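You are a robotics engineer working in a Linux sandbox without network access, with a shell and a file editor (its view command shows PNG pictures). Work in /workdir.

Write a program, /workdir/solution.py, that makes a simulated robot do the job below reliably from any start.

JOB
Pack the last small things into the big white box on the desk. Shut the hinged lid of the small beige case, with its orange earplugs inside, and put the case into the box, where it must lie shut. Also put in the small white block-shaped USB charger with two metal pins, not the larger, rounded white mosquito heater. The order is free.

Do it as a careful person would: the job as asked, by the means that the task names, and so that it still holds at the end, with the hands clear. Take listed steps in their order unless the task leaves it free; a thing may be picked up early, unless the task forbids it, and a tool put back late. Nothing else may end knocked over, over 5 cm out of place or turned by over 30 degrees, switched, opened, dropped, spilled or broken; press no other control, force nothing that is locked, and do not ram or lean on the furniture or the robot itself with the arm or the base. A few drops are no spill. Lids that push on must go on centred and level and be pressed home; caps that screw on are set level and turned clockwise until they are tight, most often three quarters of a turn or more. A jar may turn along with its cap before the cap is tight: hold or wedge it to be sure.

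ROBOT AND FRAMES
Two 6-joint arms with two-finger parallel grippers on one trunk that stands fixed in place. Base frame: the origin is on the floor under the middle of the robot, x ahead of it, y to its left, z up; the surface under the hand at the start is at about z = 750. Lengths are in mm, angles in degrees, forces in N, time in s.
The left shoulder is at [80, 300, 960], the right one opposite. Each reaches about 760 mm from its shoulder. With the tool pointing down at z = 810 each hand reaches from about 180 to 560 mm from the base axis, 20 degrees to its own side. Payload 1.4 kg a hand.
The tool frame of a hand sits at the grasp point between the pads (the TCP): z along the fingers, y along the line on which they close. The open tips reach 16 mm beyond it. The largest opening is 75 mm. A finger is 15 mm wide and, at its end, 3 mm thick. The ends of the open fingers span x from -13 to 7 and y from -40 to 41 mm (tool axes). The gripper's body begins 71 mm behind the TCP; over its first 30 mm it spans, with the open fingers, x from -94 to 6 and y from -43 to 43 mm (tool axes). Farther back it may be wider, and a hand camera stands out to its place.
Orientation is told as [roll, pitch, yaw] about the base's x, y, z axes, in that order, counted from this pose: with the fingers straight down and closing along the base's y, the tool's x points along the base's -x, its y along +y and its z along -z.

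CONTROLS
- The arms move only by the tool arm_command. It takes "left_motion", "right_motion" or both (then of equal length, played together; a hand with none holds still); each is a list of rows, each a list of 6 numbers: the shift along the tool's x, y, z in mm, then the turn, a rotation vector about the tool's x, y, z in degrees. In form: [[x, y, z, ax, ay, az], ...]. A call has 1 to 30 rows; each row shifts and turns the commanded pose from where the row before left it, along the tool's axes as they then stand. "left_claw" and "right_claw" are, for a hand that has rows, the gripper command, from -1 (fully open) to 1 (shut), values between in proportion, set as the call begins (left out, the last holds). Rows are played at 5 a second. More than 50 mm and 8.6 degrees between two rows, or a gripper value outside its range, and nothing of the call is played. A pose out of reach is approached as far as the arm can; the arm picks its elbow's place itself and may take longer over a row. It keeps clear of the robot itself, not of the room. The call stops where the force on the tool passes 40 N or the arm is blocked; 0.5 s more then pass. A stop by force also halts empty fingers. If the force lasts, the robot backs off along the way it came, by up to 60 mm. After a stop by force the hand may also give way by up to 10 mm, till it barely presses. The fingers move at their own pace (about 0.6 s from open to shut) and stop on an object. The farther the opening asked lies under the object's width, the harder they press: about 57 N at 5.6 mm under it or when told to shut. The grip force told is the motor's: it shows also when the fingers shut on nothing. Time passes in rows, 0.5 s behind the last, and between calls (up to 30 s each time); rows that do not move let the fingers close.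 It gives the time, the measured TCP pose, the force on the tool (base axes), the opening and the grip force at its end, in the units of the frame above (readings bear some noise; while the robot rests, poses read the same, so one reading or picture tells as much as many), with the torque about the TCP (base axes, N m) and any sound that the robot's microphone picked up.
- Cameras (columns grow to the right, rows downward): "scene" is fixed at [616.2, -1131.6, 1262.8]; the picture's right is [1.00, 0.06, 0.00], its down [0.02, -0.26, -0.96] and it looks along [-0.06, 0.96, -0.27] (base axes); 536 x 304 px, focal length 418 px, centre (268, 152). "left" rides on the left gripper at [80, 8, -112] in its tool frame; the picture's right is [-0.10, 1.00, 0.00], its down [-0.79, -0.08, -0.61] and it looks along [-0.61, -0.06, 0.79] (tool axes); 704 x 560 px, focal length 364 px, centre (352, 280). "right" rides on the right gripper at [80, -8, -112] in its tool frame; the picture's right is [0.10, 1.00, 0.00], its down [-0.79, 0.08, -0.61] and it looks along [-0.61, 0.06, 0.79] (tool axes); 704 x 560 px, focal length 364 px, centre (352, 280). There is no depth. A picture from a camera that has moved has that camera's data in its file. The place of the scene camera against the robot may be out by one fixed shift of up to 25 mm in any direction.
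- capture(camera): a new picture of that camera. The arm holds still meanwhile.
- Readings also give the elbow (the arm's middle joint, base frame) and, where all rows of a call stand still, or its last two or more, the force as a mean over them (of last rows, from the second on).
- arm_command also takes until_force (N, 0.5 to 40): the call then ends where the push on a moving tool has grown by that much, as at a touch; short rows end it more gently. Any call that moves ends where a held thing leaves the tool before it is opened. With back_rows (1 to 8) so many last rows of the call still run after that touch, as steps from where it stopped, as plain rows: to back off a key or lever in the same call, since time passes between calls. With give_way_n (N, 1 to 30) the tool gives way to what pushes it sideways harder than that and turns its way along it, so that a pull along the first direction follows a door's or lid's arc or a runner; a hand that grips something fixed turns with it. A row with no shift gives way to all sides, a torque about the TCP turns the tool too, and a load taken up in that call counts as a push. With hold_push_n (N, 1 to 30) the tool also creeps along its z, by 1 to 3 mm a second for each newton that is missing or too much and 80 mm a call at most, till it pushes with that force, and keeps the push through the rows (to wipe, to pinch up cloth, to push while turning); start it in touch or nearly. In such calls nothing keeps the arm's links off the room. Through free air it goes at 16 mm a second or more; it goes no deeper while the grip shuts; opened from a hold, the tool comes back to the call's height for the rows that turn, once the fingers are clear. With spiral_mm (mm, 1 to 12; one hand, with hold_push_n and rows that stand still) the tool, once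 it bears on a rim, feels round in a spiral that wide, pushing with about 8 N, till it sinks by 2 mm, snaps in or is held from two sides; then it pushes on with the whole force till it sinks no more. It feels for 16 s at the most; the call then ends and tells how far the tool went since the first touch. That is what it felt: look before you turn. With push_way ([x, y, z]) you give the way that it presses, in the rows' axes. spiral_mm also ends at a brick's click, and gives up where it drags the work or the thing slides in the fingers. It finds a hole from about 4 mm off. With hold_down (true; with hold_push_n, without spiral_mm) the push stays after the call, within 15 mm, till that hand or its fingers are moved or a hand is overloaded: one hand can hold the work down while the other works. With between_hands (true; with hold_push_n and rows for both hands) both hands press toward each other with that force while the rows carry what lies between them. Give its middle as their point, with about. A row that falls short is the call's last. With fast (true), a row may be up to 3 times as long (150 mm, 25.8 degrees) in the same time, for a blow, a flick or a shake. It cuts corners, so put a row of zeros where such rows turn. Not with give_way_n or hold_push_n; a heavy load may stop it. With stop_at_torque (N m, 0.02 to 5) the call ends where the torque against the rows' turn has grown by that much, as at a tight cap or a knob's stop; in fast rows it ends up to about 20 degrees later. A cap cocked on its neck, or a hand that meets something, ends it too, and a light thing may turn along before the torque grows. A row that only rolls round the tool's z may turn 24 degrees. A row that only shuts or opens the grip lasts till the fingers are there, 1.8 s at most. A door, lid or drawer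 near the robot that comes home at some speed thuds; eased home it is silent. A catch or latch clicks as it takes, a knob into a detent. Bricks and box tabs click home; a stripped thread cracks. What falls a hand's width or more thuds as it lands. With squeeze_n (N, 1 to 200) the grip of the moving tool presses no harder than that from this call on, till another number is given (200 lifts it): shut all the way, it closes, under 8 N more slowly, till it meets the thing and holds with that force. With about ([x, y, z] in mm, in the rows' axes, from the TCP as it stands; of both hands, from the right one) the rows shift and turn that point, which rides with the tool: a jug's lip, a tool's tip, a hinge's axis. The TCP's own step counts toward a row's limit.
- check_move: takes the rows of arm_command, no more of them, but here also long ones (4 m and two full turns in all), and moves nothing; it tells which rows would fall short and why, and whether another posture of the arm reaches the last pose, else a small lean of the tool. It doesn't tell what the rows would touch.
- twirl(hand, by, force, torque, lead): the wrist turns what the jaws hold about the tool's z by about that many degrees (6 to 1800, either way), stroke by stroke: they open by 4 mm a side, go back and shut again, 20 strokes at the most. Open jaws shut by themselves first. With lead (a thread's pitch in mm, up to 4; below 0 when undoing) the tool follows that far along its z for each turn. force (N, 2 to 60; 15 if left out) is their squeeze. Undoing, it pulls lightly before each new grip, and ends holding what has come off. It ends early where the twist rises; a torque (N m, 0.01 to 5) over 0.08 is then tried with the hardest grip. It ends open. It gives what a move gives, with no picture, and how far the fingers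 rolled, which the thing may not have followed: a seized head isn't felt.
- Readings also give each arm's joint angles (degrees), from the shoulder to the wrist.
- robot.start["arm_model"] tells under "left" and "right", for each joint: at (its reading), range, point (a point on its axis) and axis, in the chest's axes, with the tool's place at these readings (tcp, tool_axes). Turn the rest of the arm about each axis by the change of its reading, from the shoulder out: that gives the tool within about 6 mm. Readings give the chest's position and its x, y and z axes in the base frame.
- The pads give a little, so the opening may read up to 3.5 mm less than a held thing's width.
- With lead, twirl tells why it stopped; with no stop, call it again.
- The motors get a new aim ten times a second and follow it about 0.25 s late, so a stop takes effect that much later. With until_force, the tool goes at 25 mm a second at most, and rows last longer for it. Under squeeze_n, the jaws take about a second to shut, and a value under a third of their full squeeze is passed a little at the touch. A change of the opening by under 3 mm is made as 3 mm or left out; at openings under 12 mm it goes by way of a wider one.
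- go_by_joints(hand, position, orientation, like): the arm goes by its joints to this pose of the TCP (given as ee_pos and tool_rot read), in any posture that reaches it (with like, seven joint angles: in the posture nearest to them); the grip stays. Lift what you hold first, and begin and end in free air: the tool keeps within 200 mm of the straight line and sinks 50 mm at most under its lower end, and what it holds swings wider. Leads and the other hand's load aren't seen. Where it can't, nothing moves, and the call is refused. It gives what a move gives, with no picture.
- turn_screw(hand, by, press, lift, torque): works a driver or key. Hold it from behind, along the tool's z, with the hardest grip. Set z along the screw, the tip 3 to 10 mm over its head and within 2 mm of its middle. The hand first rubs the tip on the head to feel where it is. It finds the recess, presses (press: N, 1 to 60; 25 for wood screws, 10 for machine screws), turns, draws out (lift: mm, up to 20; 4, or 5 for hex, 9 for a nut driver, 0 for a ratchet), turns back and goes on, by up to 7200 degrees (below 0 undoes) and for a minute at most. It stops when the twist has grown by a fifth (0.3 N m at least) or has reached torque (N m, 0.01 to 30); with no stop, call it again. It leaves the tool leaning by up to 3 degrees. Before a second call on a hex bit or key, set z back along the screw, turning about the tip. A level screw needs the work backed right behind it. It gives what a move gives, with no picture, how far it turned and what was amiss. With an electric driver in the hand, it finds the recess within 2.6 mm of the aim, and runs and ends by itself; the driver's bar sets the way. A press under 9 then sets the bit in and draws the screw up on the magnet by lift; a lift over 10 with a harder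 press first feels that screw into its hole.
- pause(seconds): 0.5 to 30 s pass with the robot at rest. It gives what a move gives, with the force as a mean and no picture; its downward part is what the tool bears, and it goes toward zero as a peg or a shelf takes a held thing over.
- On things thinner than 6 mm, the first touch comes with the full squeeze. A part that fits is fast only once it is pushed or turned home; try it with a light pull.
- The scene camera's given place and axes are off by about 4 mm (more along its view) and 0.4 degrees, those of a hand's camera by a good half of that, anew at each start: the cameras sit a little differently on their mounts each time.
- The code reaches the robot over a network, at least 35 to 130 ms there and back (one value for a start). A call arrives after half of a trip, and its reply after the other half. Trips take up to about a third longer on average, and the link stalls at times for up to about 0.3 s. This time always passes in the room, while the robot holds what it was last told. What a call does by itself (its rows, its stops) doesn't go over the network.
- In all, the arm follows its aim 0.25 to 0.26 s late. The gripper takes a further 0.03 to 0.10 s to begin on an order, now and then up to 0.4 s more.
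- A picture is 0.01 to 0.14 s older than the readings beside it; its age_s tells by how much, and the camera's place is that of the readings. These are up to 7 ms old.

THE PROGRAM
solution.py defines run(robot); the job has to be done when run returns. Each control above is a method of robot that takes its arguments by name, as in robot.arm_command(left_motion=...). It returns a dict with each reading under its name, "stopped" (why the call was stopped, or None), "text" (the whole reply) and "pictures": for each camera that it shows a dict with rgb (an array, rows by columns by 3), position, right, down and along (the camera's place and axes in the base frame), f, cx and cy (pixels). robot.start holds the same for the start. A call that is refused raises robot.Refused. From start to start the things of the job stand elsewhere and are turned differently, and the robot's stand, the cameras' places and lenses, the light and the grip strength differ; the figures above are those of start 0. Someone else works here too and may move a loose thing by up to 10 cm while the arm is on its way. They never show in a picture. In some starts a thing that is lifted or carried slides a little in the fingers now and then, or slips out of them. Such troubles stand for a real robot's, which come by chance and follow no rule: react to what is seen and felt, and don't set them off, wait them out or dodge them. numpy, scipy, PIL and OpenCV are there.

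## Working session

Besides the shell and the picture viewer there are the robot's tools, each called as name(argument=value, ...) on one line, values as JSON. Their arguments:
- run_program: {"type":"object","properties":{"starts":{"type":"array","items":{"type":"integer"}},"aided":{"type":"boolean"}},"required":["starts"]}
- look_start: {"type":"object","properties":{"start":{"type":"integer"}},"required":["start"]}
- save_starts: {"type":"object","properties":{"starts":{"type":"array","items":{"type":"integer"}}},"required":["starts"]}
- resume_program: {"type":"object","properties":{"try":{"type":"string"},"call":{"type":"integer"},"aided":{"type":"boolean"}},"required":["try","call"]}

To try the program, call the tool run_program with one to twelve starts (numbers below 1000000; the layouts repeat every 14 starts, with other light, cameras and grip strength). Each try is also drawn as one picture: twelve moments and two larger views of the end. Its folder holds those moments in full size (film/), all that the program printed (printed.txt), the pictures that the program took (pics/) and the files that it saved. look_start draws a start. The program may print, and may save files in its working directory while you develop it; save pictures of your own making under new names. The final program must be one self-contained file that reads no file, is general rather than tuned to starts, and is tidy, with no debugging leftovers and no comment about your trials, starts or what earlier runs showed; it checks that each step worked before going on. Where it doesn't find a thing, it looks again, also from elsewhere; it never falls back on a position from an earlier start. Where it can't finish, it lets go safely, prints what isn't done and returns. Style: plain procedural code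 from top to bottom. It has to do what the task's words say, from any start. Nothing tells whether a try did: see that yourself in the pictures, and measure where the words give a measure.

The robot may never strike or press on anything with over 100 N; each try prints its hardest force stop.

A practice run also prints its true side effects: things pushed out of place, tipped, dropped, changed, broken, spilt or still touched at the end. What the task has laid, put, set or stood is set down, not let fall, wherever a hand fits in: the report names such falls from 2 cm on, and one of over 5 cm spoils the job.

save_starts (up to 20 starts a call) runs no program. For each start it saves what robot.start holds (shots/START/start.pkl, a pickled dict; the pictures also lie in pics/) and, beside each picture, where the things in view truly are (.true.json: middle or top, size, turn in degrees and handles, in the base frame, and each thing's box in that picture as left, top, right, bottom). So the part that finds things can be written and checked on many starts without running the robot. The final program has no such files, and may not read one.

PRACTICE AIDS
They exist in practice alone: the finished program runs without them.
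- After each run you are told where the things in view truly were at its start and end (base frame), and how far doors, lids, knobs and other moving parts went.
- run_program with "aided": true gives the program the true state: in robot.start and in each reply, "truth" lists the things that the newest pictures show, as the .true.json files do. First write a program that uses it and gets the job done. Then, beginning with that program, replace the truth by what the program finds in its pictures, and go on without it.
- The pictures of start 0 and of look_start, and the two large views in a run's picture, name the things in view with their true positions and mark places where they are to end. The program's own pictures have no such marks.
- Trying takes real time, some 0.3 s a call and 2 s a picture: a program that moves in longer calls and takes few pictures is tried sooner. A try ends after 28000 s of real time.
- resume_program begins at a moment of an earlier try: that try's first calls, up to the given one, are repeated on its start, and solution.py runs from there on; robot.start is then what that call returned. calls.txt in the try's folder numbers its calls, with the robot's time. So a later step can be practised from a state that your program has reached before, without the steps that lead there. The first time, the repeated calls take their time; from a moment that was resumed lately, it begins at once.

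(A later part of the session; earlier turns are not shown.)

```bash
cd /workdir && cat src/p1_geometry.py src/p3_things.py
```

```text
"""Shut the earplug case and pack it and the USB charger into the white box.

The arm's readings are off by some degrees, so the box, whose size is known, serves as a
calibration target: every picture that shows its edges refines a model of where the hand
really is. Things are found by fitting their outlines, and moves are checked against a
sphere model of the hand before they are made. Lengths are in mm, angles in degrees.
"""
import cv2
import numpy as np
from scipy.optimize import least_squares, minimize
from scipy.spatial.transform import Rotation

DESK = 750.0
UP = np.array([0.0, 0.0, 1.0])
BOX = np.array([228.0, 303.0, 125.0])
WALL = 3.0
CONTENTS = 20.0  # about how high the things in the box lie
HIGHEST_RELEASE = DESK + CONTENTS + 40
TRAY = (41.5, 53.5, 15.0)  # the lower half of the case
LID = (41.5, 53.5, 5.5)
HINGE = np.array([21.0, 0.0, 15.0])
BLOCK = (36.0, 28.0, 26.0)  # the charger without its pins
PIN_LENGTH = 16.0
SHUT = 7.0  # the lid's angle up to which it looks shut
LANES = {"case": 113.0, "charger": 42.0}  # how far from the box's side wall each is set down
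AHEAD = 10.0  # how far beyond its middle the case is gripped

JOINTS = [0, 1, 3, 4, 5, 6]
# Expected size of each calibration term: the joints' offsets, gains and bends, the
# camera's shift and turn on its mount, and the height and tilt of the stand.
CAL_SPREAD = np.r_[0.01, 3, 3, 4, 3, 4, 0.4, 1, 1, 1, 0.5, 0.3, 0.1, 0.5, 0.5, 0.4, 0.2, 0.1,
                   1.3, 1.3, 1.3, 0.2, 0.2, 0.2, 10, 1.2, 1.2]


# ---------------------------------------------------------------- geometry and kinematics

def turn(axis, degrees):
    """Rotation matrices about one unit axis."""
    a = np.radians(np.asarray(degrees, float))[..., None, None]
    x, y, z = axis
    k = np.array([[0, -z, y], [z, 0, -x], [-y, x, 0]])
    return np.eye(3) + np.sin(a) * k + (1 - np.cos(a)) * (k @ k)


def rotation(vector):
    return Rotation.from_rotvec(np.radians(vector)).as_matrix()


def rotation_vector(matrix):
    return np.degrees(Rotation.from_matrix(matrix).as_rotvec())


def flip(matrix):
    return np.swapaxes(matrix, -1, -2)


def apply(matrix, vector):
    return (matrix @ np.asarray(vector)[..., None])[..., 0]


def wrap(angle, period=360.0):
    return (angle + period / 2) % period - period / 2


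def tool_axes(heading, lean, roll=0.0):
    """Tool axes with the fingers leaning from straight down toward the heading."""
    return turn(UP, heading) @ turn((0, 1, 0), -np.asarray(lean)) @ turn((1, 0, 0), roll) @ np.diag([-1.0, 1, -1])


def on_desk(place):
    """Origin and axes of something that stands on the desk at (x, y, yaw)."""
    place = np.asarray(place, float)
    return place[..., :3] * [1, 1, 0] + DESK * UP, turn(UP, place[..., 2])


def new_arm(robot, hand):
    """All that is known of one arm: its joints, its calibration, what it has seen and what it holds."""
    model = robot.start["arm_model"][hand]
    side = 1 if hand == "left" else -1
    chest = np.array(robot.start["chest position"])
    axes = np.array(model["axis"])[JOINTS]
    arm = {"robot": robot, "hand": hand, "side": side, "reply": robot.start,
           "at": np.array(model["at"])[JOINTS], "range": np.array(model["range"], float)[JOINTS],
           "points": np.array(model["point"])[JOINTS] + chest,
           "axes": axes / np.linalg.norm(axes, axis=1)[:, None],
           "tcp": np.array(model["tcp"]) + chest,
           "tool": Rotation.from_matrix(np.array(model["tool_axes"]).T).as_matrix(),
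           "middle": np.array([-20.0 * side, 45, 60, 45, 90, 0]),
           "cal": np.zeros(len(CAL_SPREAD)), "views": [], "boxes": [], "things": {}, "load": None,
           "cost": 0.0, "wood": -0.4, "clicked": False, "slides": 0, "fell": False}
    arm["range"] += [2, -2]
    arm["range"][2, 0] = 28  # the elbow is never stretched straight
    arm["home"] = arm["goal"] = arm["aim"] = joints(arm)
    arm["slack"] = arm["offset"] = np.zeros(6)
    return arm


def joints(arm):
    return np.array(arm["reply"][arm["hand"] + "_joint angles"])[JOINTS]


def grip_width(arm):
    return arm["reply"][arm["hand"] + "_grip_width"]


def chain(arm, q):
    """The tool's pose as the robot reads it at joint angles q, and each joint's point and axis."""
    R = np.broadcast_to(np.eye(3), q.shape[:-1] + (3, 3))
    t = np.zeros(q.shape[:-1] + (3,))
    points, axes = [], []
    for i, (point, axis) in enumerate(zip(arm["points"], arm["axes"])):
        points.append(R @ point + t)
        axes.append(R @ axis)
        R = R @ turn(axis, q[..., i] - arm["at"][i])
        t = points[-1] - R @ point
    return R @ arm["tcp"] + t, R @ arm["tool"], np.stack(points, -2), np.stack(axes, -2)


def true_chain(arm, q, cal):
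    """The same as chain, but where the arm really is according to a calibration."""
    u = (q - arm["middle"]) / 45
    p, R, points, axes = chain(arm, q + cal[:6] + cal[6:12] * u + cal[12:18] * u * u)
    tilt = rotation([cal[25], cal[26], 0])
    pivot = np.array([500, 0, DESK])
    shift = pivot - tilt @ pivot + cal[24] * UP
    return p @ tilt.T + shift, tilt @ R, points @ tilt.T + shift, axes @ tilt.T


def hand_pose(arm):
    """Where the tool really is now."""
    return true_chain(arm, joints(arm), arm["cal"])[:2]


def joint_step(arm, q, p, R, damping, spare_elbow=False):
    """How far the tool at q is from the poses (p, R), and the change of the joints that leads there.

    A nearly straight elbow can be spared, since moving it sets the whole arm swaying.
    """
    p_now, R_now, points, axes = true_chain(arm, q, arm["cal"])
    twist = rotation_vector((R @ flip(R_now)).reshape(-1, 3, 3)).reshape(p_now.shape)
    error = np.concatenate([p - p_now, 120 * np.radians(twist)], -1)
    J = np.concatenate([np.cross(axes, p_now[..., None, :] - points), 120 * axes], -1)
    if spare_elbow:
        J[2] *= np.clip((q[2] - 35) / 15, 0, 1)
    step = np.linalg.solve(J @ flip(J) + damping ** 2 * np.eye(6), J @ error[..., None])[..., 0]
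    return np.abs(error).max(-1), np.degrees(step)


def solve(arm, p, R, seed=None):
    """Joint angles that really bring the tool to the poses (p, R), and whether they do."""
    q = np.zeros(np.broadcast_shapes(np.shape(p)[:-1], np.shape(R)[:-2]) + (6,))
    q += arm["middle"] if seed is None else seed
    for _ in range(40):
        miss, step = joint_step(arm, q, p, R, 2)
        if miss.max() < 0.05:
            break
        step *= np.minimum(1, 20 / (np.abs(step).max(-1, keepdims=True) + 1e-9))
        q = np.clip(q + step, *arm["range"].T)
    return q, miss < 0.5


# ---------------------------------------------------------------- the case and the charger

def rounded_block(size, corner, top, foot):
    """Points on the surface of a block that stands on the origin and has rounded edges."""
    points = []
    for radius, height, sense in ((top, size[2] - top, 1), (foot, foot, -1)):
        for rise in np.radians([0, 30, 60, 90]):
            out = max(corner - radius * (1 - np.cos(rise)), 0)
            for k, (sx, sy) in enumerate(((1, 1), (-1, 1), (-1, -1), (1, -1))):
                for a in np.radians([0, 30, 60, 90]) + k * np.pi / 2:
                    points.append([sx * (size[0] / 2 - corner) + out * np.cos(a),
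                                   sy * (size[1] / 2 - corner) + out * np.sin(a),
                                   height + sense * radius * np.sin(rise)])
    return np.array(points)


TRAY_POINTS = rounded_block(TRAY, 7.5, 7, 8)
LID_POINTS = rounded_block(LID, 4, 1.5, 1.5) + [0.5, 0, TRAY[2] + 0.5] - HINGE
SIZES = {"case": (TRAY[0], TRAY[1], TRAY[2] + LID[2]), "charger": BLOCK, "upright charger": BLOCK[::-1]}
BLOCK_POINTS = {shape: rounded_block(SIZES[shape], 3, 3, 3) for shape in ("charger", "upright charger")}
ON_EDGE = {"upright case": [2, 1, 0], "tall case": [2, 0, 1]}  # the order of the case's axes as it stands
CASE_POINTS = np.r_[TRAY_POINTS, LID_POINTS + HINGE] - SIZES["case"][2] / 2 * UP
SIZES |= {shape: np.take(SIZES["case"], order) for shape, order in ON_EDGE.items()}
BLOCK_POINTS |= {shape: CASE_POINTS[:, order] + SIZES[shape][2] / 2 * UP for shape, order in ON_EDGE.items()}
# Shapes to look for: (shape, lid angles, range of turns that look different).
POSES = [("case", (0,), 180), ("case", (30, 60, 100), 360), ("charger", (0,), 180), ("upright charger", (0,), 90)]
POSES_AFTER_FALL = POSES + [(shape, (0,), 360) for shape in ON_EDGE]


def bodies_of(shape, state):
    """The convex parts of a thing at state (x, y, yaw, lid angle, height). The hinge is on the +x side."""
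    origin, axes = on_desk(state[:3])
    if shape == "case":
        parts = [TRAY_POINTS, LID_POINTS @ turn((0, 1, 0), state[3]).T + HINGE]
    else:
        parts = [BLOCK_POINTS[shape]]
    return np.array(parts) @ axes.T + origin + state[4] * UP


def trace_thing(view, camera, shape, state, reach):
    """Finds the step from wood to pale along a thing's outline.

    Gives rows of (part, two model points, share between them, normal, offset), the number of
    outline samples that were in view, and the number of all of them.
    """
    pixels = project(view, camera, bodies_of(shape, state)).astype(np.float32)
    hulls = [cv2.convexHull(part, returnPoints=False)[:, 0] for part in pixels]
    offsets = np.arange(-reach, reach + 0.1, 0.5)
    marks, shown, whole = [np.zeros((0, 7))], 0, 0
    for k, hull in enumerate(hulls):
        corners = pixels[k, hull]
        sides = np.roll(corners, -1, 0) - corners
        lengths = np.linalg.norm(sides, axis=1) + 1e-6
        ends = np.r_[0, np.cumsum(lengths)]
        run = np.linspace(0, ends[-1], 80, endpoint=False)
        side = np.searchsorted(ends, run, "right") - 1
        share = (run - ends[side]) / lengths[side]
        at = corners[side] + share[:, None] * sides[side]
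        normal = np.c_[-sides[side, 1], sides[side, 0]] / lengths[side, None]
        outer = np.ones(len(run), bool)
        if len(hulls) > 1:
            other = pixels[1 - k, hulls[1 - k]]
            outer = np.array([cv2.pointPolygonTest(other, (float(u), float(v)), True) < -1 for u, v in at])
        usable = outer & (sample(view["clear"], at) > 0.99)
        whole, shown = whole + outer.sum(), shown + usable.sum()
        if not usable.any():
            continue
        wood = max(view["wood"], np.median(sample(view["blue"], at - (reach + 3) * normal)[usable]))
        grid = at[:, None] + offsets[:, None] * normal[:, None]
        step = sample(view["rgb"], grid + normal[:, None]) - sample(view["rgb"], grid - normal[:, None])
        step = step[..., 2] - np.exp(wood) * step[..., 1]
        step = np.maximum(step, 0) * sample(view["clear"], grid)
        best = (step * (1 - 0.4 * (offsets / reach) ** 2)).argmax(1)
        weight = np.maximum(step - 0.6 * step[np.arange(len(best)), best][:, None], 0)
        weight = weight * (np.abs(offsets - offsets[best][:, None]) <= 2) + 1e-9
        edge = at + ((weight @ offsets) / weight.sum(1))[:, None] * normal
        usable &= sample(view["blue"], edge + 2.5 * normal) - sample(view["blue"], edge - 2.5 * normal) > 0.12
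        marks.append(np.c_[np.full(len(run), k), hull[side], np.roll(hull, -1)[side], share, normal,
                           (edge * normal).sum(1)][usable])
    return np.concatenate(marks), shown, whole


def outline_errors(view, camera, shape, state, marks):
    pixels = project(view, camera, bodies_of(shape, state))
    part, a, b = marks[:, :3].T.astype(int)
    share = marks[:, 3:4]
    return ((pixels[part, a] * (1 - share) + pixels[part, b] * share) * marks[:, 4:6]).sum(1) - marks[:, 6]


def fit_thing(view, camera, shape, start):
    """Fits a thing's outline to the picture; its score is the share of the outline that is met."""
    def errors(x):
        return np.r_[outline_errors(view, camera, shape, x, marks), (x - start) / [15, 15, 15, 30, 0.4],
                     x[3] - np.clip(x[3], -3, 118)]

    state = start
    scale = max(1.0, 0.5 * view["f"] / np.linalg.norm(on_desk(state[:3])[0] - camera[0]))
    for reach in (7, 4, 3, 2):
        marks, shown, whole = trace_thing(view, camera, shape, state, reach * scale)
        if len(marks) < 20:
            return {"shape": shape, "state": state, "score": 0.0}
        state = least_squares(errors, state, loss="cauchy", f_scale=reach * scale / 2.5, max_nfev=12).x
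    met = (np.abs(errors(state)[:len(marks)]) < scale).sum()
    return {"shape": shape, "state": state, "score": met / max(shown, 0.8 * whole) * (abs(state[4]) < 12)}


def desk_point(view, camera, pixel, height):
    """Where a pixel's ray is at a height over the desk."""
    ray = np.r_[(pixel - view["centre"]) / view["f"], 1] @ camera[1]
    return camera[0] + ray * (DESK + height - camera[0][2]) / min(ray[2], -1e-3)


def guess_things(view, camera, blob, poses):
    """For each shape, the states whose silhouettes overlap a blob best."""
    rows, columns = np.nonzero(blob)
    middle = np.array([columns.mean(), rows.mean()])
    window = np.s_[max(rows.min() - 60, 0):rows.max() + 60, max(columns.min() - 60, 0):columns.max() + 60]
    corner = np.array([window[1].start, window[0].start])
    blob, clear = blob[window], view["clear"][window] > 0
    guesses = []
    for shape, lids, sweep in poses:
        tries = []
        for lid in lids:
            for yaw in range(0, sweep, 15):
                state = np.r_[desk_point(view, camera, middle, 13)[:2], yaw, lid, 0]
                for _ in range(2):
                    mask = np.zeros(blob.shape, np.uint8)
                    for part in project(view, camera, bodies_of(shape, state)) - corner:
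                        cv2.fillConvexPoly(mask, cv2.convexHull(np.int32(np.rint(np.clip(part, -5000, 5000)))), 1)
                    mask = (mask > 0) & clear
                    match = (mask & blob).sum() / (mask | blob).sum()
                    if mask.any():
                        centroid = np.argwhere(mask).mean(0)[::-1] + corner
                        state[:2] += (desk_point(view, camera, middle, 13) - desk_point(view, camera, centroid, 13))[:2]
                tries.append((match, state))
        tries.sort(key=lambda item: -item[0])
        guesses += [(match, shape, state) for match, state in tries[:3] if match > 0.55]
    return guesses


def pale_patches(view, camera):
    """Masks of sharp-edged patches about as large as a thing. Glare pales the wood, so several levels are tried."""
    window = np.ones((7, 7), np.uint8)
    sharp = (cv2.morphologyEx(view["blue"], cv2.MORPH_GRADIENT, window) > 0.17) & (cv2.erode(view["clear"], window) > 0)
    blue = np.where((view["clear"] > 0) & (view["rgb"][..., 1] > 18), view["blue"], view["wood"])
    blue = cv2.GaussianBlur(np.float32(blue), (0, 0), 1)
    patches = []
    for level in view["wood"] + np.arange(0.24, 0.8, 0.07):
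        pale = cv2.morphologyEx(np.uint8(blue > level), cv2.MORPH_OPEN, window[:3, :3])
        pale = cv2.morphologyEx(pale, cv2.MORPH_CLOSE, cv2.getStructuringElement(cv2.MORPH_ELLIPSE, (9, 9)))
        for contour in cv2.findContours(pale, cv2.RETR_LIST, cv2.CHAIN_APPROX_NONE)[0]:
            point = desk_point(view, camera, contour[:, 0].mean(0), 13)
            area = -cv2.contourArea(contour, True) * ((point - camera[0]) @ camera[1][2] / view["f"]) ** 2
            if (200 < point[0] < 800 and abs(point[1]) < 550 and 450 < area < 7000
                    and sharp[contour[:, 0, 1], contour[:, 0, 0]].mean() > 0.6):
                patch = cv2.drawContours(np.zeros_like(pale), [contour], 0, 1, -1) > 0
                if all((patch & other).sum() < 0.75 * other.sum() for other in patches):
                    patches.append(patch)
    return patches


def overlap(one, other):
    """Whether two fits lie too close together to be different things."""
    return np.linalg.norm(one["state"][:2] - other["state"][:2]) < 32


def find_things(arm, view):
    """The case and the charger, as far as this view shows them on the desk outside the box.

    A small, far outline is easily met by chance, so it has to fit better.
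    """
    camera = camera_of(arm, view)
    origin, axes = on_desk(arm["boxes"][-1])
    box = np.concatenate([CORNERS * BOX / 2, CORNERS * BOX / 2 + BOX[2] * UP])
    box = np.linspace(box[:, None], box[None], 9).reshape(-1, 3) @ axes.T + origin
    box = box[(box - camera[0]) @ camera[1][2] > 20]
    view["clear"] = view["free"] * ~cover(view, camera, [box] if len(box) else [], 4)
    fits, explained = [], np.zeros(view["clear"].shape, bool)
    for patch in pale_patches(view, camera):
        if explained[patch].mean() < 0.5:
            guesses = guess_things(view, camera, patch, POSES_AFTER_FALL if arm["fell"] else POSES)
            tries = [dict(fit_thing(view, camera, shape, state), match=match) for match, shape, state in guesses]
            log("  blob", np.round(desk_point(view, camera, np.argwhere(patch).mean(0)[::-1], 13)[:2]), [(f["shape"][:2] + f["shape"][-3:], round(float(f["match"]), 2), round(float(f["score"]), 2)) for f in sorted(tries, key=lambda f: -f["score"])[:4]])  #D
            explained |= patch & any(fit["score"] > 0.75 for fit in tries)
            near = np.linalg.norm(desk_point(view, camera, np.argwhere(patch).mean(0)[::-1], 13) - camera[0]) < 470
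            fits += [fit for fit in tries if fit["score"] > (0.6 if near else 0.8)]
    found = {}
    for fit in sorted(fits, key=lambda fit: -fit["score"] - 0.5 * fit["match"]):
        if not any(overlap(fit, other) for other in found.values()):
            found.setdefault(fit["shape"].split()[-1], fit)
    return found
```

```bash
cd /workdir && cat src/p4_motion.py src/debug.py
```

```text
# ---------------------------------------------------------------- moving

FRICTION = np.array([0.12, 0.8, 0.35, 0.25, 0.25, 0.25])  # how far each joint trails its aim
# Changes of the joints that raise the hand for a hop: by the shoulder alone, or drawing the hand back too.
HOPS = np.r_[np.outer([0, 3, 6, 10, 15, 22], [0, -1, 0, 0, 0, 0]), np.outer([10, 20, 30, 40], [0, -1, 0.9, 0, 0, 0])]
STAND = (180, 830)  # the front and the top of the robot's own foot
FINGERTIP = np.array([-2.0, 0.0, 11.0])
PAD = np.array([-2.0, 0.0, 7.0])
BODY_SPHERES = ([(-44, 0, z, 29) for z in range(-100, -200, -8)]
                + [(x, y, z, 4) for x in (2, -20, -44, -68, -90) for y in np.linspace(-39, 39, 7) for z in (-70, -81)])


def spheres_of(arm, width):
    """Spheres (x, y, z, radius) in the tool frame that cover the hand, its camera and its load."""
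    spheres = list(BODY_SPHERES)
    for side in (-1, 1):
        for t in np.linspace(0, 1, 7):
            spheres += [(-2 - back * t, side * (width / 2 + flare * t), 11 - 70 * t, 5 + 6 * t)
                        for back, flare in ((2, 12), (68, 20))]
    spheres += [(x, arm["side"] * (x + 44) / 15.5, -124, 4) for x in range(-15, 80, 3)]
    spheres.append((86, arm["side"] * 8, -120, 17))
    if arm["load"] is not None:
        spheres += [(*point, 4) for point in arm["load"]]
    return np.array(spheres, float)


def to_box(arm, points):
    origin, axes = on_desk(arm["boxes"][-1])
    return (points - origin) @ axes


def wall_distance(arm, points):
    local = to_box(arm, points)
    beyond = np.abs(local[..., :2]) - (BOX[:2] - WALL) / 2
    aside = np.linalg.norm(np.maximum(beyond, 0), axis=-1) + np.minimum(beyond.max(-1), 0)
    return np.hypot(np.maximum(np.abs(aside) - WALL / 2, 0), np.maximum(local[..., 2] - BOX[2], 0))


def sphere_gaps(arm, q, width, ignore=None):
    """How far each sphere of the arm stays from the box's walls and the things; the desk counts as 12 mm lower."""
    p, R, points = true_chain(arm, q, arm["cal"])[:3]
    spheres = spheres_of(arm, width)
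    links = [points[..., 2, :] * (1 - t) + points[..., 3, :] * t for t in (0.4, 0.6, 0.8, 1.0)] + [points[..., 4, :]]
    centres = np.concatenate([p[..., None, :] + spheres[:, :3] @ flip(R), np.stack(links, -2)], -2)
    distance = np.maximum(centres[..., 0] - STAND[0], centres[..., 2] - STAND[1])
    distance = np.minimum(distance, centres[..., 2] - DESK + 12)
    if arm["boxes"]:
        distance = np.minimum(distance, wall_distance(arm, centres))
    for name, thing in arm["things"].items():
        if name != ignore:
            body = bodies_of(thing["shape"], thing["state"]).reshape(-1, 3)
            aside = np.linalg.norm(centres[..., :2] - body[:, :2].mean(0), axis=-1) - 38
            distance = np.minimum(distance, np.hypot(np.maximum(aside, 0),
                                                     np.maximum(centres[..., 2] - body[:, 2].max(), 0)))
    return distance - np.r_[spheres[:, 3], [38] * 5]


def clearance(arm, q, width, ignore=None):
    return sphere_gaps(arm, q, width, ignore).min(-1)


def take_reply(arm, reply):
    """Notes a reply. After a stop the robot's commanded pose is the measured one.

    An arm that is too straight overrates forces, so after such a stop the elbow is kept more bent.
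    """
    arm["reply"] = reply
    arm["clicked"] |= "click" in str(reply.get("heard"))
    trace(arm)  #D
    if reply["stopped"]:
        arm["goal"] = arm["aim"] = joints(arm)
        arm["slack"] = arm["offset"] = np.zeros(6)
        if arm["goal"][2] < 38 and "force" in reply["stopped"]:
            arm["range"][2, 0] = min(arm["range"][2, 0] + 4, 40)
    return not reply["stopped"]


def command(arm, rows, width=None, **options):
    options[arm["hand"] + "_motion"] = rows
    if width is not None:
        options[arm["hand"] + "_claw"] = float(np.clip(1 - width / 37.5, -1, 1))
    return take_reply(arm, arm["robot"].arm_command(**options))


def set_grip(arm, width, **options):
    return command(arm, [[0.0] * 6] * 4, width, **options)


def rest(arm, seconds):
    return take_reply(arm, {**arm["reply"], **arm["robot"].pause(seconds=seconds)})


def send(arm, waypoints, width=None, step=30.0, still=1):
    """Leads the commanded pose through joint angles. False if the robot stopped on the way.

    A nearly straight elbow is moved slowly, as the hand strays from its readings otherwise.
    """
    aims = [arm["aim"]]
    for aim in np.clip(waypoints, *(arm["range"] + [-1.8, 1.8]).T):
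        fine = np.linspace(aims[-1], aim, 80)
        p, R = chain(arm, fine)[:2]
        change = np.abs(fine[1] - fine[0])
        need = np.max([np.linalg.norm(np.diff(p, axis=0), axis=1) / step,
                       np.linalg.norm(rotation_vector(flip(R[:-1]) @ R[1:]), axis=1) / 7,
                       np.maximum(change.max() / 7, change[2] / np.interp(fine[1:, 2], [40, 52], [0.7, 7]))], 0)
        need = np.r_[0, np.cumsum(need + 1e-9)]
        shares = np.interp(np.linspace(0, need[-1], int(need[-1]) + 2)[1:], need, np.linspace(0, 1, 80))
        aims += list(fine[0] + np.outer(shares, aim - fine[0]))
    p, R = chain(arm, np.array(aims))[:2]
    rows = np.c_[apply(flip(R[:-1]), np.diff(p, axis=0)), rotation_vector(flip(R[:-1]) @ R[1:])]
    rows = rows.tolist() + [[0.0] * 6] * still
    arm["aim"] = aims[-1]
    return all(command(arm, rows[first:first + 30], width) for first in range(0, len(rows), 30))


def play(arm, path, **options):
    """Moves through joint angles, with each joint aimed ahead by what its friction holds it back."""
    anchor, aims = arm["goal"], []
    for q in path:
        moving = np.abs(q - anchor) > 0.15
        arm["slack"] = np.where(moving, np.sign(q - anchor), arm["slack"])
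        anchor = np.where(moving, q, anchor)
        aims.append(q + arm["offset"] + FRICTION * arm["slack"])
    arm["goal"] = path[-1]
    return send(arm, aims, **options)


def settle(arm, tolerance=2.5):
    """Makes up, in free air, for what the soft joints fell short of their goal. Tells whether they got near."""
    p, R = true_chain(arm, arm["goal"], arm["cal"])[:2]
    for attempt in range(5):
        miss, step = joint_step(arm, joints(arm), p, R, 30, spare_elbow=True)
        log("  settle", np.round(hand_pose(arm)[0] - p, 1), np.round(miss, 1), np.round(step, 1), arm["slack"], np.round(arm["offset"], 1))  #D
        if miss < tolerance + 0.3 * attempt or attempt == 4:
            break
        reverses = (np.abs(step) > 0.15) & (step * arm["slack"] <= 0)
        aim = arm["aim"] + step + reverses * np.sign(step) * FRICTION * [1, 1.2, 0.5, 0.5, 0.5, 0.5]
        arm["slack"] = np.where(reverses, np.sign(step), arm["slack"])
        arm["offset"] = aim - arm["goal"] - FRICTION * arm["slack"]
        if not send(arm, np.linspace(arm["aim"], aim, 3)[1:]):
            return False
    return miss < tolerance + 3.5


def follow(arm, path, step=10.0):
    """Moves through joint angles one at a time, each time making up for half of the last miss."""
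    for q in path:
        if not play(arm, [q], step=step):
            return False
        p, R = true_chain(arm, q, arm["cal"])[:2]
        arm["offset"] = arm["offset"] + 0.5 * joint_step(arm, joints(arm), p, R, 30, spare_elbow=True)[1]
        log("  follow", np.round(hand_pose(arm)[0] - true_chain(arm, q, arm["cal"])[0], 1), np.round(arm["offset"], 1))  #D
    return True


def travel(arm, goal, width=None, ignore=None):
    """Goes to joint angles by way of a hop that is high enough to clear the box and the things."""
    start, options = joints(arm), []
    widest = max(grip_width(arm), width or 0)
    for hop in HOPS:
        corners = np.array([start, *np.clip([start + hop, goal + hop], *arm["range"].T), goal])
        path = np.concatenate([np.linspace(a, b, int(np.abs(b - a).max()) + 2) for a, b in zip(corners, corners[1:])])
        gaps = clearance(arm, path, widest, ignore)
        run = np.r_[0, np.cumsum(np.linalg.norm(np.diff(chain(arm, path)[0], axis=0), axis=1))]
        wanted = np.minimum(np.minimum(gaps[0] + 0.2 * run, gaps[-1] + 0.2 * (run[-1] - run)) - 3, 30)
        options.append(((gaps - wanted).min(), gaps.min(), corners if hop.any() else corners[[0, 3]]))
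        if options[-1][0] >= 0:
            break
    spare, gap, corners = max(options, key=lambda option: option[0])
    log(" travel hop", hop[1:3], np.round(spare), np.round(gap), np.round(true_chain(arm, goal, arm["cal"])[0]))  #D
    if spare < 0 and gap < 3:
        return False
    expected = start + FRICTION * arm["slack"]
    if joint_step(arm, expected, *true_chain(arm, arm["aim"], arm["cal"])[:2], 2)[0] > 9:
        log(" REBASE", np.round(arm["aim"] - expected, 1))  #D
        arm["aim"] = expected
    arm["offset"] = np.zeros(6)
    easing = [goal + (corners[-2] - goal) * min(share, limit / (np.abs(corners[-2] - goal).max() + 1e-6))
              for share, limit in ((0.3, 3.0), (0.1, 1.0))]
    return play(arm, list(corners[1:-1]) + easing + [goal], width=width,
                step=40.0 if arm["load"] is None else 30.0, still=2)


def lift_clear(arm, height=60.0):
    """Raises the hand straight up."""
    p, R = hand_pose(arm)
    path, reached = solve(arm, p + np.linspace(0, height, 5)[1:, None] * UP, R, joints(arm))
    return play(arm, path if reached.all() else [joints(arm) - [0, height / 9, 0, 0, 0, 0]], step=20.0)


# ---------------------------------------------------------------- looking

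# Places of the right hand (x, y, z, heading, lean, roll) that show the desk from different sides.
SURVEY = [(450, -120, 1000, 0, 32, 0), (440, 10, 990, -5, 32, 0), (500, -60, 990, -50, 15, 25),
          (500, -90, 980, 0, 41, 0), (480, -200, 990, 85, 0, -25), (450, -300, 990, 35, 30, 0),
          (400, -220, 1000, 15, 20, 0)]
SEARCH = [(380, -100, 980, 15, 10, 0), (380, 50, 970, 30, 20, 0), (440, 20, 970, 65, 25, 0),
          (380, -330, 980, -15, 10, 0), (300, -150, 960, 0, 0, 0)]


def snap(arm):
    trace_snap(arm)  #D
    return make_view(arm, arm["robot"].capture(camera=arm["hand"])["pictures"][arm["hand"]])


def look(arm):
    """Takes a picture, learns from the box in it, and notes the things that it shows."""
    view = snap(arm)
    view["box seen"] = learn(arm, view)
    view["things"] = find_things(arm, view) if arm["boxes"] else {}
    arm["things"] = {name: thing for name, thing in arm["things"].items()
                     if not any(overlap(thing, seen) for seen in view["things"].values())} | view["things"]
    trace_view(arm, view)  #D
    return view


def look_from(arm, place):
    """Looks from one of the places above, mirrored for the left hand, if it can be reached."""
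    x, y, z, heading, lean, roll = np.multiply(place, [1, -arm["side"], 1, -arm["side"], 1, -arm["side"]])
    q, reached = solve(arm, np.array([x, y, z], float), tool_axes(heading, lean, roll))
    if reached and clearance(arm, q, 75) > 30 and travel(arm, q, 0 if arm["load"] is None else None):
        look(arm)


def survey(arm):
    """Looks at the desk from all sides, until enough views of the box agree."""
    arm["mount"] = make_view(arm, arm["robot"].start["pictures"][arm["hand"]])["mount"]
    for count, place in enumerate(SURVEY + SEARCH + SURVEY):
        if count >= len(SURVEY) and len(arm["views"]) >= 5:
            break
        look_from(arm, place)
    return len(arm["views"]) >= 5


def bearing(arm, point):
    """The heading from the shoulder to a point."""
    return np.degrees(np.arctan2(*(point[:2] - arm["points"][0, :2])[::-1]))


def aim_camera(arm, target, distance, heading, lean=20):
    """Joint angles that show the target clear of the fingers and the walls, near the wished heading."""
    headings, leans, rolls, spans, asides = np.array(np.meshgrid(
        np.arange(-135, 136, 15), [0, 10, 20, 30, 40], [-42, -20, 0, 20, 42], [1, 1.3], [-0.4, 0, 0.4])).reshape(5, -1)
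    R = tool_axes(headings, leans, rolls)
    rays = np.c_[asides, np.full(len(R), -0.45), np.ones(len(R))] @ arm["mount"][1]
    eyes = target - distance * spans[:, None] * apply(R, rays / np.linalg.norm(rays, axis=1)[:, None])
    sight = wall_distance(arm, np.linspace(target, eyes, 25)).min(0)
    cost = (np.abs(wrap(headings - heading)) / 30 + np.abs(leans - lean) / 20 + np.abs(rolls) / 18 + 3 * spans
            + 3 * np.abs(asides) + np.maximum(40 - sight, 0) / 4)
    order = [k for k in cost.argsort() if sight[k] > 10]
    for first in range(0, len(order), 200):
        batch = order[first:first + 200]
        q, reached = solve(arm, eyes[batch] - R[batch] @ arm["mount"][0], R[batch])
        usable = reached & (clearance(arm, q, 40) > 20)
        if usable.any():
            return q[usable.argmax()]
    return None


def look_at(arm, target, distance, heading, lean=20):
    q = aim_camera(arm, target, distance, heading, lean)
    return look(arm) if q is not None and travel(arm, q, 0) else None


def examine(arm, name, heading=None):
    """A fresh, close look at a thing; where it is gone, the desk is searched for it."""
    places = list(SEARCH + SURVEY)
    for attempt in range(8):
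        while name not in arm["things"] and places:
            look_from(arm, places.pop(0))
        if name not in arm["things"]:
            return None
        known = arm["things"][name]
        target = np.r_[known["state"][:2], DESK + 15]
        wish = bearing(arm, target) if heading is None else heading
        for distance, aside in ((215, 0), (330, 0), (300, 60), (300, -60)):
            view = look_at(arm, target, distance, wish + aside + 20 * attempt * (-1) ** attempt, 15)
            if view and name in view["things"]:
                thing = view["things"][name]
                if np.linalg.norm(thing["state"][:2] - target[:2]) < 30:
                    return thing
                break
        else:
            del arm["things"][name]
    return None




import pickle, time
np.set_printoptions(precision=1, suppress=True, linewidth=200)
LOG = open("log.txt", "w")
DUMP = []
PEEKS = []
def log(*a):
    print(*a, file=LOG); LOG.flush()
def truth_of(r):
    o = ""
    for t in r.get("truth", []):
        n = t["name"]
        if "lid" in n and "case" in n: o += " lid %.0f" % t["now"]
        elif "beige" in n or "usb charger" in n or "big white" in n:
            o += " %s %s y%.0f t%.0f" % (n.split()[-1], "%.0f,%.0f,%.0f" % tuple(t["centre"]), t["yaw"], t["tilt"])
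    return o
KNOWN = ("stopped", "text", "time_s", "truth", "pictures", "chest", "left", "right")
def trace(arm):
    r = arm["reply"]; h = arm["hand"]
    extra = {k: v for k, v in r.items() if not k.startswith(KNOWN)}
    DUMP.append(("move", h, arm["aim"], {k: v for k, v in r.items() if k not in ("text", "pictures")}))
    log("   >%d t%.0f" % (len(DUMP), r["time_s"]), np.round(hand_pose(arm)[0], 1), "F", np.round(r[h + "_wrist_force"]), "w", r[h + "_grip_width"], r[h + "_grip_force"], truth_of(r), extra or "", r["stopped"] or "")
    if r["stopped"]: print("t%.0f" % r["time_s"], r["stopped"][:150])
def trace_view(arm, view):
    DUMP.append(("look", arm["hand"], arm["cal"], list(arm["boxes"]), view["things"], arm["load"]))
    log("   @%d LOOK" % len(DUMP), view["box seen"], {n: (t["shape"][:4], np.round(t["state"], 1), round(float(t["score"]), 2)) for n, t in view["things"].items()})
main = run
def run(robot):
    try:
        main(robot)
    finally:
        pickle.dump(({k: v for k, v in robot.start.items() if k != "pictures"}, DUMP), open("dump.pkl", "wb"))
        pickle.dump(PEEKS, open("peeks.pkl", "wb"))
def trace_snap(arm):
    SNAPS.append((len(DUMP), arm["hand"], arm["load"], arm["reply"][arm["hand"] + "_grip_width"]))
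    pickle.dump(SNAPS, open("snaps.pkl", "wb"))
SNAPS = []
```

```bash
cd /workdir && cat src/p2_box.py; cat sm.py; cat pk.py; cat dev.py
```

```text
# ---------------------------------------------------------------- pictures

def project(view, camera, points):
    eye, axes = camera
    local = (points - eye) @ axes.T
    return local[..., :2] / np.maximum(local[..., 2:], 5) * view["f"] + view["centre"]


def sample(image, pixels):
    """An image's values between its pixels; zero outside it."""
    grid = np.clip(pixels, -9, 2000).astype(np.float32).reshape(len(pixels), -1, 2)
    values = cv2.remap(image, grid, None, cv2.INTER_LINEAR, borderMode=cv2.BORDER_CONSTANT)
    return values.reshape(pixels.shape[:-1] + image.shape[2:])


def cover(view, camera, bodies, grow):
    """Mask of the pixels that these convex bodies take up."""
    mask = np.zeros(view["blue"].shape, np.uint8)
    for points in bodies:
        pixels = np.clip(project(view, camera, np.array(points, float)), -5000, 5000)
        cv2.fillConvexPoly(mask, cv2.convexHull(np.int32(np.rint(pixels))), 1)
    return cv2.dilate(mask, np.ones((2 * grow + 1, 2 * grow + 1), np.uint8)) > 0


def make_view(arm, picture):
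    """Colour maps of a hand camera's picture, its place on the hand, and what the hand hides."""
    p, R = chain(arm, joints(arm))[:2]
    axes = Rotation.from_matrix([picture["right"], picture["down"], picture["along"]]).as_matrix()
    rgb = cv2.GaussianBlur(picture["rgb"].astype(np.float32), (0, 0), 0.8) + 3
    view = {"q": joints(arm), "f": picture["f"], "centre": np.array([picture["cx"], picture["cy"]]) - 0.5,
            "mount": (R.T @ (picture["position"] - p), axes @ R), "rgb": rgb,
            "blue": np.log(rgb[..., 2] / rgb[..., 1]),
            "light": np.log(cv2.GaussianBlur(picture["rgb"].mean(2, np.float32), (0, 0), 0.6) + 8)}
    finger = [(3, -1, 15), (3, 4, 15), (-8, -1, 15), (-8, 4, 15), (8, -1, -64), (8, 27, -64), (6, 20, -50),
              (-80, -1, -60), (-80, 27, -60)]
    bodies = [[(x, y, z) for x in (9, -90) for y in (-45, 45) for z in (-64, -100)]]
    bodies += [[(x, s * (grip_width(arm) / 2 + y), z) for x, y, z in finger] for s in (-1, 1)]
    if arm["load"] is not None:
        bodies.append(arm["load"])
    hidden = cover(view, view["mount"], bodies, 5)
    hidden[:3] = hidden[-3:] = hidden[:, :3] = hidden[:, -3:] = True
    view["free"] = np.float32(~hidden)
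    lit = ~hidden & (rgb[..., 1] > 30)
    if lit.any():
        arm["wood"] = min(arm["wood"], np.percentile(view["blue"][lit], 15))
    view["wood"] = arm["wood"]
    return view


def cameras(arm, q, mount, cal):
    """Place and axes (rows: right, down, along) of the hand's camera at joint angles q."""
    p, R = true_chain(arm, q, cal)[:2]
    return p + apply(R, cal[18:21] + mount[0]), mount[1] @ flip(R @ rotation(cal[21:24]))


def camera_of(arm, view):
    return cameras(arm, view["q"], view["mount"], arm["cal"])


def seen_from(camera, place):
    """The camera in the frame of something that stands on the desk."""
    origin, axes = on_desk(place)
    return apply(flip(axes), camera[0] - origin), camera[1] @ axes


# ---------------------------------------------------------------- the box and the calibration

CORNERS = np.array([[-1, -1, 0], [1, -1, 0], [1, 1, 0], [-1, 1, 0]], float)


def box_edges(eye):
    """The edges in view: the bright rim, and the steps from wood to white round the walls."""
    top = BOX[2] * UP
    foot, rim = CORNERS * BOX / 2, CORNERS * (BOX - WALL) / 2 + top
    seen = [(eye - foot[i]) @ (CORNERS[i] + CORNERS[(i + 1) % 4]) > 5 for i in range(4)]
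    edges = []
    for i in range(4):
        j = (i + 1) % 4
        if eye[2] > BOX[2] + 15 or seen[i]:
            edges.append((rim[i], rim[j], True))
        if seen[i]:
            edges.append((foot[j], foot[i], False))
        if seen[i] and not seen[i - 1]:
            edges.append((foot[i], foot[i] + top, False))
        if seen[i] and not seen[j]:
            edges.append((foot[j] + top, foot[j], False))
    return edges


def trace_box(view, camera, reach):
    """Finds the box's edges within reach pixels of where the camera expects them.

    Gives rows of (point on the box, normal and offset of its line in the picture, weight),
    the summed weight of the edges found, and the most that this sum could be.
    """
    marks, score, possible = [], 0.0, 0.0
    offsets = np.linspace(-reach, reach, 41)
    first, last = np.mgrid[:41, :41]
    for a, b, is_rim in box_edges(camera[0]):
        points = a + np.linspace(0.04, 0.96, 60)[:, None] * (b - a)
        pixels, depth = project(view, camera, points), (points - camera[0]) @ camera[1][2]
        shown = (sample(view["free"], pixels) > 0.99) & (depth > 20)
        points, pixels, depth = points[shown], pixels[shown], depth[shown]
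        length = np.linalg.norm(pixels[-1] - pixels[0]) if len(pixels) >= 8 else 0
        if length < 25:
            continue
        along = (pixels[-1] - pixels[0]) / length
        normal = np.array([-along[1], along[0]])
        share = (pixels - pixels[0]) @ along / length
        grid = pixels[:, None] + offsets[:, None] * normal
        if is_rim:
            aside = (1.5 + 0.56 * WALL * view["f"] / depth)[:, None, None] * normal
            beside = np.maximum(sample(view["light"], grid + aside), sample(view["light"], grid - aside))
            response = (sample(view["light"], grid) - beside) / 0.25
        else:
            response = (sample(view["blue"], grid + 1.5 * normal) - sample(view["blue"], grid - 1.5 * normal)) / 0.5
        response = np.sqrt(np.clip(response, 0, 1) * sample(view["free"], grid))
        line = np.rint(first[..., None] * (1 - share) + last[..., None] * share).astype(int)
        votes = response[np.arange(len(share)), line].mean(-1) - 0.02 * np.abs(first - last) * reach / length
        i, j = np.unravel_index(votes.argmax(), votes.shape)
        size = min(1, np.sqrt(len(share) / 30 * length / 120))
        possible += size
        if votes[i, j] < 0.4:
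            continue
        peak = np.maximum(votes - 0.9 * votes[i, j], 0) * (np.abs(first - i) + np.abs(last - j) < 14)
        for end, index in ((0, first), (-1, last)):
            offset = (peak * offsets[index]).sum() / peak.sum()
            marks.append(np.r_[points[end], normal, pixels[end] @ normal + offset, votes[i, j] * size])
        score += votes[i, j] * size
    return np.array(marks).reshape(-1, 7), score, possible


def mark_errors(pixels, marks):
    return ((pixels * marks[:, 3:5]).sum(1) - marks[:, 5]) * marks[:, 6]


def follow_box(view, camera, box, reaches=(30, 15, 6, 3)):
    """Nudges the camera till the outline of a box near this place lies on the picture's edges."""
    eye, axes = seen_from(camera, box)
    nudge = np.zeros(6)

    def nudged(x):
        return eye + x[:3], rotation(x[3:]) @ axes

    for reach in reaches:
        marks, score, possible = trace_box(view, nudged(nudge), reach)
        if not len(marks):
            break
        nudge = least_squares(lambda x: np.r_[2 * mark_errors(project(view, nudged(x), marks[:, :3]), marks),
                                              x / [20, 20, 20, 5, 5, 5]], nudge, loss="soft_l1", max_nfev=30).x
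    miss = mark_errors(project(view, nudged(nudge), marks[:, :3]), marks)
    score -= 0.05 * np.minimum(miss ** 2, 4).sum() + 0.1 * (nudge[2] / 20) ** 2
    return {"box": np.array(box, float), "marks": marks, "score": score, "possible": possible}


def search_box(view, camera):
    """Tries the box everywhere on the desk, and traces it where its walls, foot and rim fit best."""
    def near(mask):
        distance = cv2.distanceTransform(np.uint8(~mask), cv2.DIST_L2, 3)
        return np.exp(-distance / 10) * view["free"]

    window = np.ones((7, 7), np.uint8)
    lit = (view["light"] > np.log(35)) & (view["free"] > 0)
    white = (view["blue"] > view["wood"] + 0.35) & lit
    steps = near(white & (cv2.morphologyEx(view["blue"], cv2.MORPH_GRADIENT, window) > 0.3))
    ridges = near(white & (cv2.morphologyEx(view["light"], cv2.MORPH_TOPHAT, window) > 0.12))
    white = cv2.GaussianBlur((2 * np.float32(white) - 1) * view["free"], (0, 0), 3)
    places = np.mgrid[520:960:20, -360:361:20, -90:90:7.5].reshape(3, -1).T
    eyes, axes = seen_from(camera, places)

    def mean_at(image, points):
        local = (points - eyes[:, None]) @ flip(axes)
        return sample(image, local[..., :2] / np.maximum(local[..., 2:], 5) * view["f"] + view["centre"]).mean(1)

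    merit = np.zeros(len(places))
    for a, b in zip(CORNERS, np.roll(CORNERS, -1, 0)):
        foot = np.linspace(a, b, 10) * BOX / 2
        facing = (eyes - foot[0]) @ (a + b) > 5
        merit += 0.5 * mean_at(white, foot + 60 * UP) + mean_at(ridges, foot + BOX[2] * UP)
        merit += facing * (mean_at(steps, foot) - np.maximum(mean_at(white, foot + 12 * (a + b)), -0.5) - 0.5)
    fits = []
    for _ in range(12):
        place = places[merit.argmax()]
        fits.append(follow_box(view, camera, place, (40, 30, 15, 6, 3)))
        merit[(np.abs(places[:, :2] - place[:2]).max(1) < 35) & (np.abs(wrap(places[:, 2] - place[2], 180)) < 12)] = -9
    return max(fits, key=lambda fit: fit["score"])


def calibrate(arm, views, boxes):
    """The calibration and the box's places (one for each time it was moved) that best explain the views."""
    marks = np.concatenate([view["marks"] for view in views])
    owner = np.concatenate([[k] * len(view["marks"]) for k, view in enumerate(views)])
    q, stand = np.array([view["q"] for view in views]), [view["stand"] for view in views]
    mounts = [np.array([view["mount"][k] for view in views]) for k in (0, 1)]
    boxes, count = np.array(boxes), len(CAL_SPREAD)

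    def errors(x):
        places = x[count:].reshape(-1, 3)
        eyes, axes = seen_from(cameras(arm, q, mounts, x[:count] * CAL_SPREAD), places[stand])
        local = apply(axes[owner], marks[:, :3] - eyes[owner])
        pixels = local[:, :2] / np.maximum(local[:, 2:], 5) * views[0]["f"] + views[0]["centre"]
        miss = mark_errors(pixels, marks)
        return np.r_[miss / (1 + miss ** 2 / 4) ** 0.25, x[:count], (places - boxes).ravel() / 100]

    fit = least_squares(errors, np.r_[arm["cal"] / CAL_SPREAD, boxes.ravel()], max_nfev=30, x_scale="jac")
    return fit.x[:count] * CAL_SPREAD, list(fit.x[count:].reshape(-1, 3)), fit.cost


def learn(arm, view):
    """Refines the calibration by the box's edges in a view, and notices if the box was moved."""
    camera = camera_of(arm, view)
    fit = {"score": 0, "possible": 9}
    if arm["boxes"]:
        fit = follow_box(view, camera, arm["boxes"][-1], (30, 15, 6, 3) if len(arm["views"]) < 5 else (15, 6, 3))
    if fit["possible"] > 3 and fit["score"] < 0.7 * fit["possible"]:
        other = search_box(view, camera)
        if other["score"] > max(2.8, fit["score"] + 0.8):
            fit = other
    log("  box %.1f of %.1f" % (fit["score"], fit["possible"]))  #D
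    if fit["score"] < 1.5:
        return False
    entry = {key: view[key] for key in ("q", "mount", "f", "centre")}
    entry["marks"] = fit["marks"]
    options = []
    if arm["boxes"]:
        if abs(wrap(fit["box"][2] - arm["boxes"][-1][2])) > 90:
            entry["marks"] = fit["marks"] * [-1, -1, 1, 1, 1, 1, 1]
            fit["box"][2] = wrap(fit["box"][2] + 180)
        options.append((arm["views"], arm["boxes"]))
    if fit["score"] > 2.8:
        options.append((arm["views"], arm["boxes"] + [fit["box"]]) if len(arm["views"]) > 3 else ([], [fit["box"]]))
    for views, boxes in options:
        entry["stand"] = len(boxes) - 1
        cal, boxes, cost = calibrate(arm, views + [entry], boxes)
        log("  cost %.1f -> %.1f" % (arm["cost"], cost), np.round(boxes[-1], 1), len(boxes), len(views))  #D
        if cost < arm["cost"] + 25:
            arm.update(cal=cal, boxes=boxes, cost=cost, views=views + [entry])
            return True
    return False


"""one line a start from a run's dump"""
import sys,glob,pickle,re,numpy as np
for d in sorted(glob.glob('runs/%s_*'%sys.argv[1]),key=lambda d:int(d.split('start')[1])):
    st,D=pickle.load(open(d+'/dump.pkl','rb'));L=open(d+'/log.txt').read()
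    o=d.split('_')[1]+' t%d'%[x for x in D if x[0]=='move'][-1][3]['time_s']
    o+=' lid%d grip%d entry%d'%(L.count('lid plan'),L.count('grip plan')//2,L.count(' entry'))
    last={};prev=None;ev=[]
    for i,x in enumerate(D):
        if x[0]!='move':continue
        r=x[3];h=x[1]
        if r['stopped']: ev.append('%d:%s'%(i+1,re.sub(r'^stopped.*?: ','',r['stopped'])[:28]))
        for t in r.get('truth',[]):
            n=t['name']
            k='case' if 'beige' in n else 'chg' if 'usb charger' in n else 'box' if 'big white' in n else None
            if not k: continue
            c=np.array(t['centre'])
            if k in last and r[h+'_grip_force']<10 and prev[h+'_grip_force']>10 and last[k][0][2]>775 and c[0]>625 and abs(last[k][0][2]-c[2])>0.5 and k!='box': ev.append('%s rel %d,%d,%d'%(k,*last[k][0]))
            if k in last and np.linalg.norm(c[:2]-last[k][0][:2])>(8 if k=='box' else 25) and c[2]<(775 if k!='box' else 999) and last[k][0][2]<(775 if k!='box' else 999): ev.append('%d:%s MOVED %d,%d'%(i+1,k,*c[:2]))
            last[k]=(c,t)
        prev=r
    print(o,' '.join('%s %d,%d,%d t%d'%(k,*c,t['tilt']) for k,(c,t) in sorted(last.items()) if k!='box' or abs(c[0]-736)>1.5),'|',*ev,'| news',re.findall(r'news (\d+ \d+)',L))
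import sys,glob,cv2,numpy as np
ims=[]
for d in sys.argv[1:]:
    f=sorted(glob.glob(d+'/pics/*_right.png'))[-1]
    im=cv2.imread(f)[:330,130:620];im=np.uint8(np.clip(im*(200/np.percentile(im,97)),0,255))
    ims.append(cv2.putText(cv2.resize(im,None,fx=.75,fy=.75,interpolation=cv2.INTER_AREA),d.split('_')[1],(3,16),0,.5,(0,255,255)))
while len(ims)%4: ims.append(ims[0]*0)
cv2.imwrite('m.png',np.concatenate([np.concatenate(ims[i:i+4],1) for i in range(0,len(ims),4)],0))
"""offline loader of the parts"""
import glob,types,pickle,re,numpy as np
np.set_printoptions(precision=1,suppress=True,linewidth=200)
def source(): return ''.join(open(f).read() for f in sorted(glob.glob('/workdir/src/p*.py')))
def module(verbose=True):
    m=types.ModuleType('m');exec(compile(source(),'/tmp/all.py','exec'),m.__dict__);open('/tmp/all.py','w').write(source())
    m.log=print if verbose else (lambda *a:None)
    return m
def fake(st): return types.SimpleNamespace(start=st)
```

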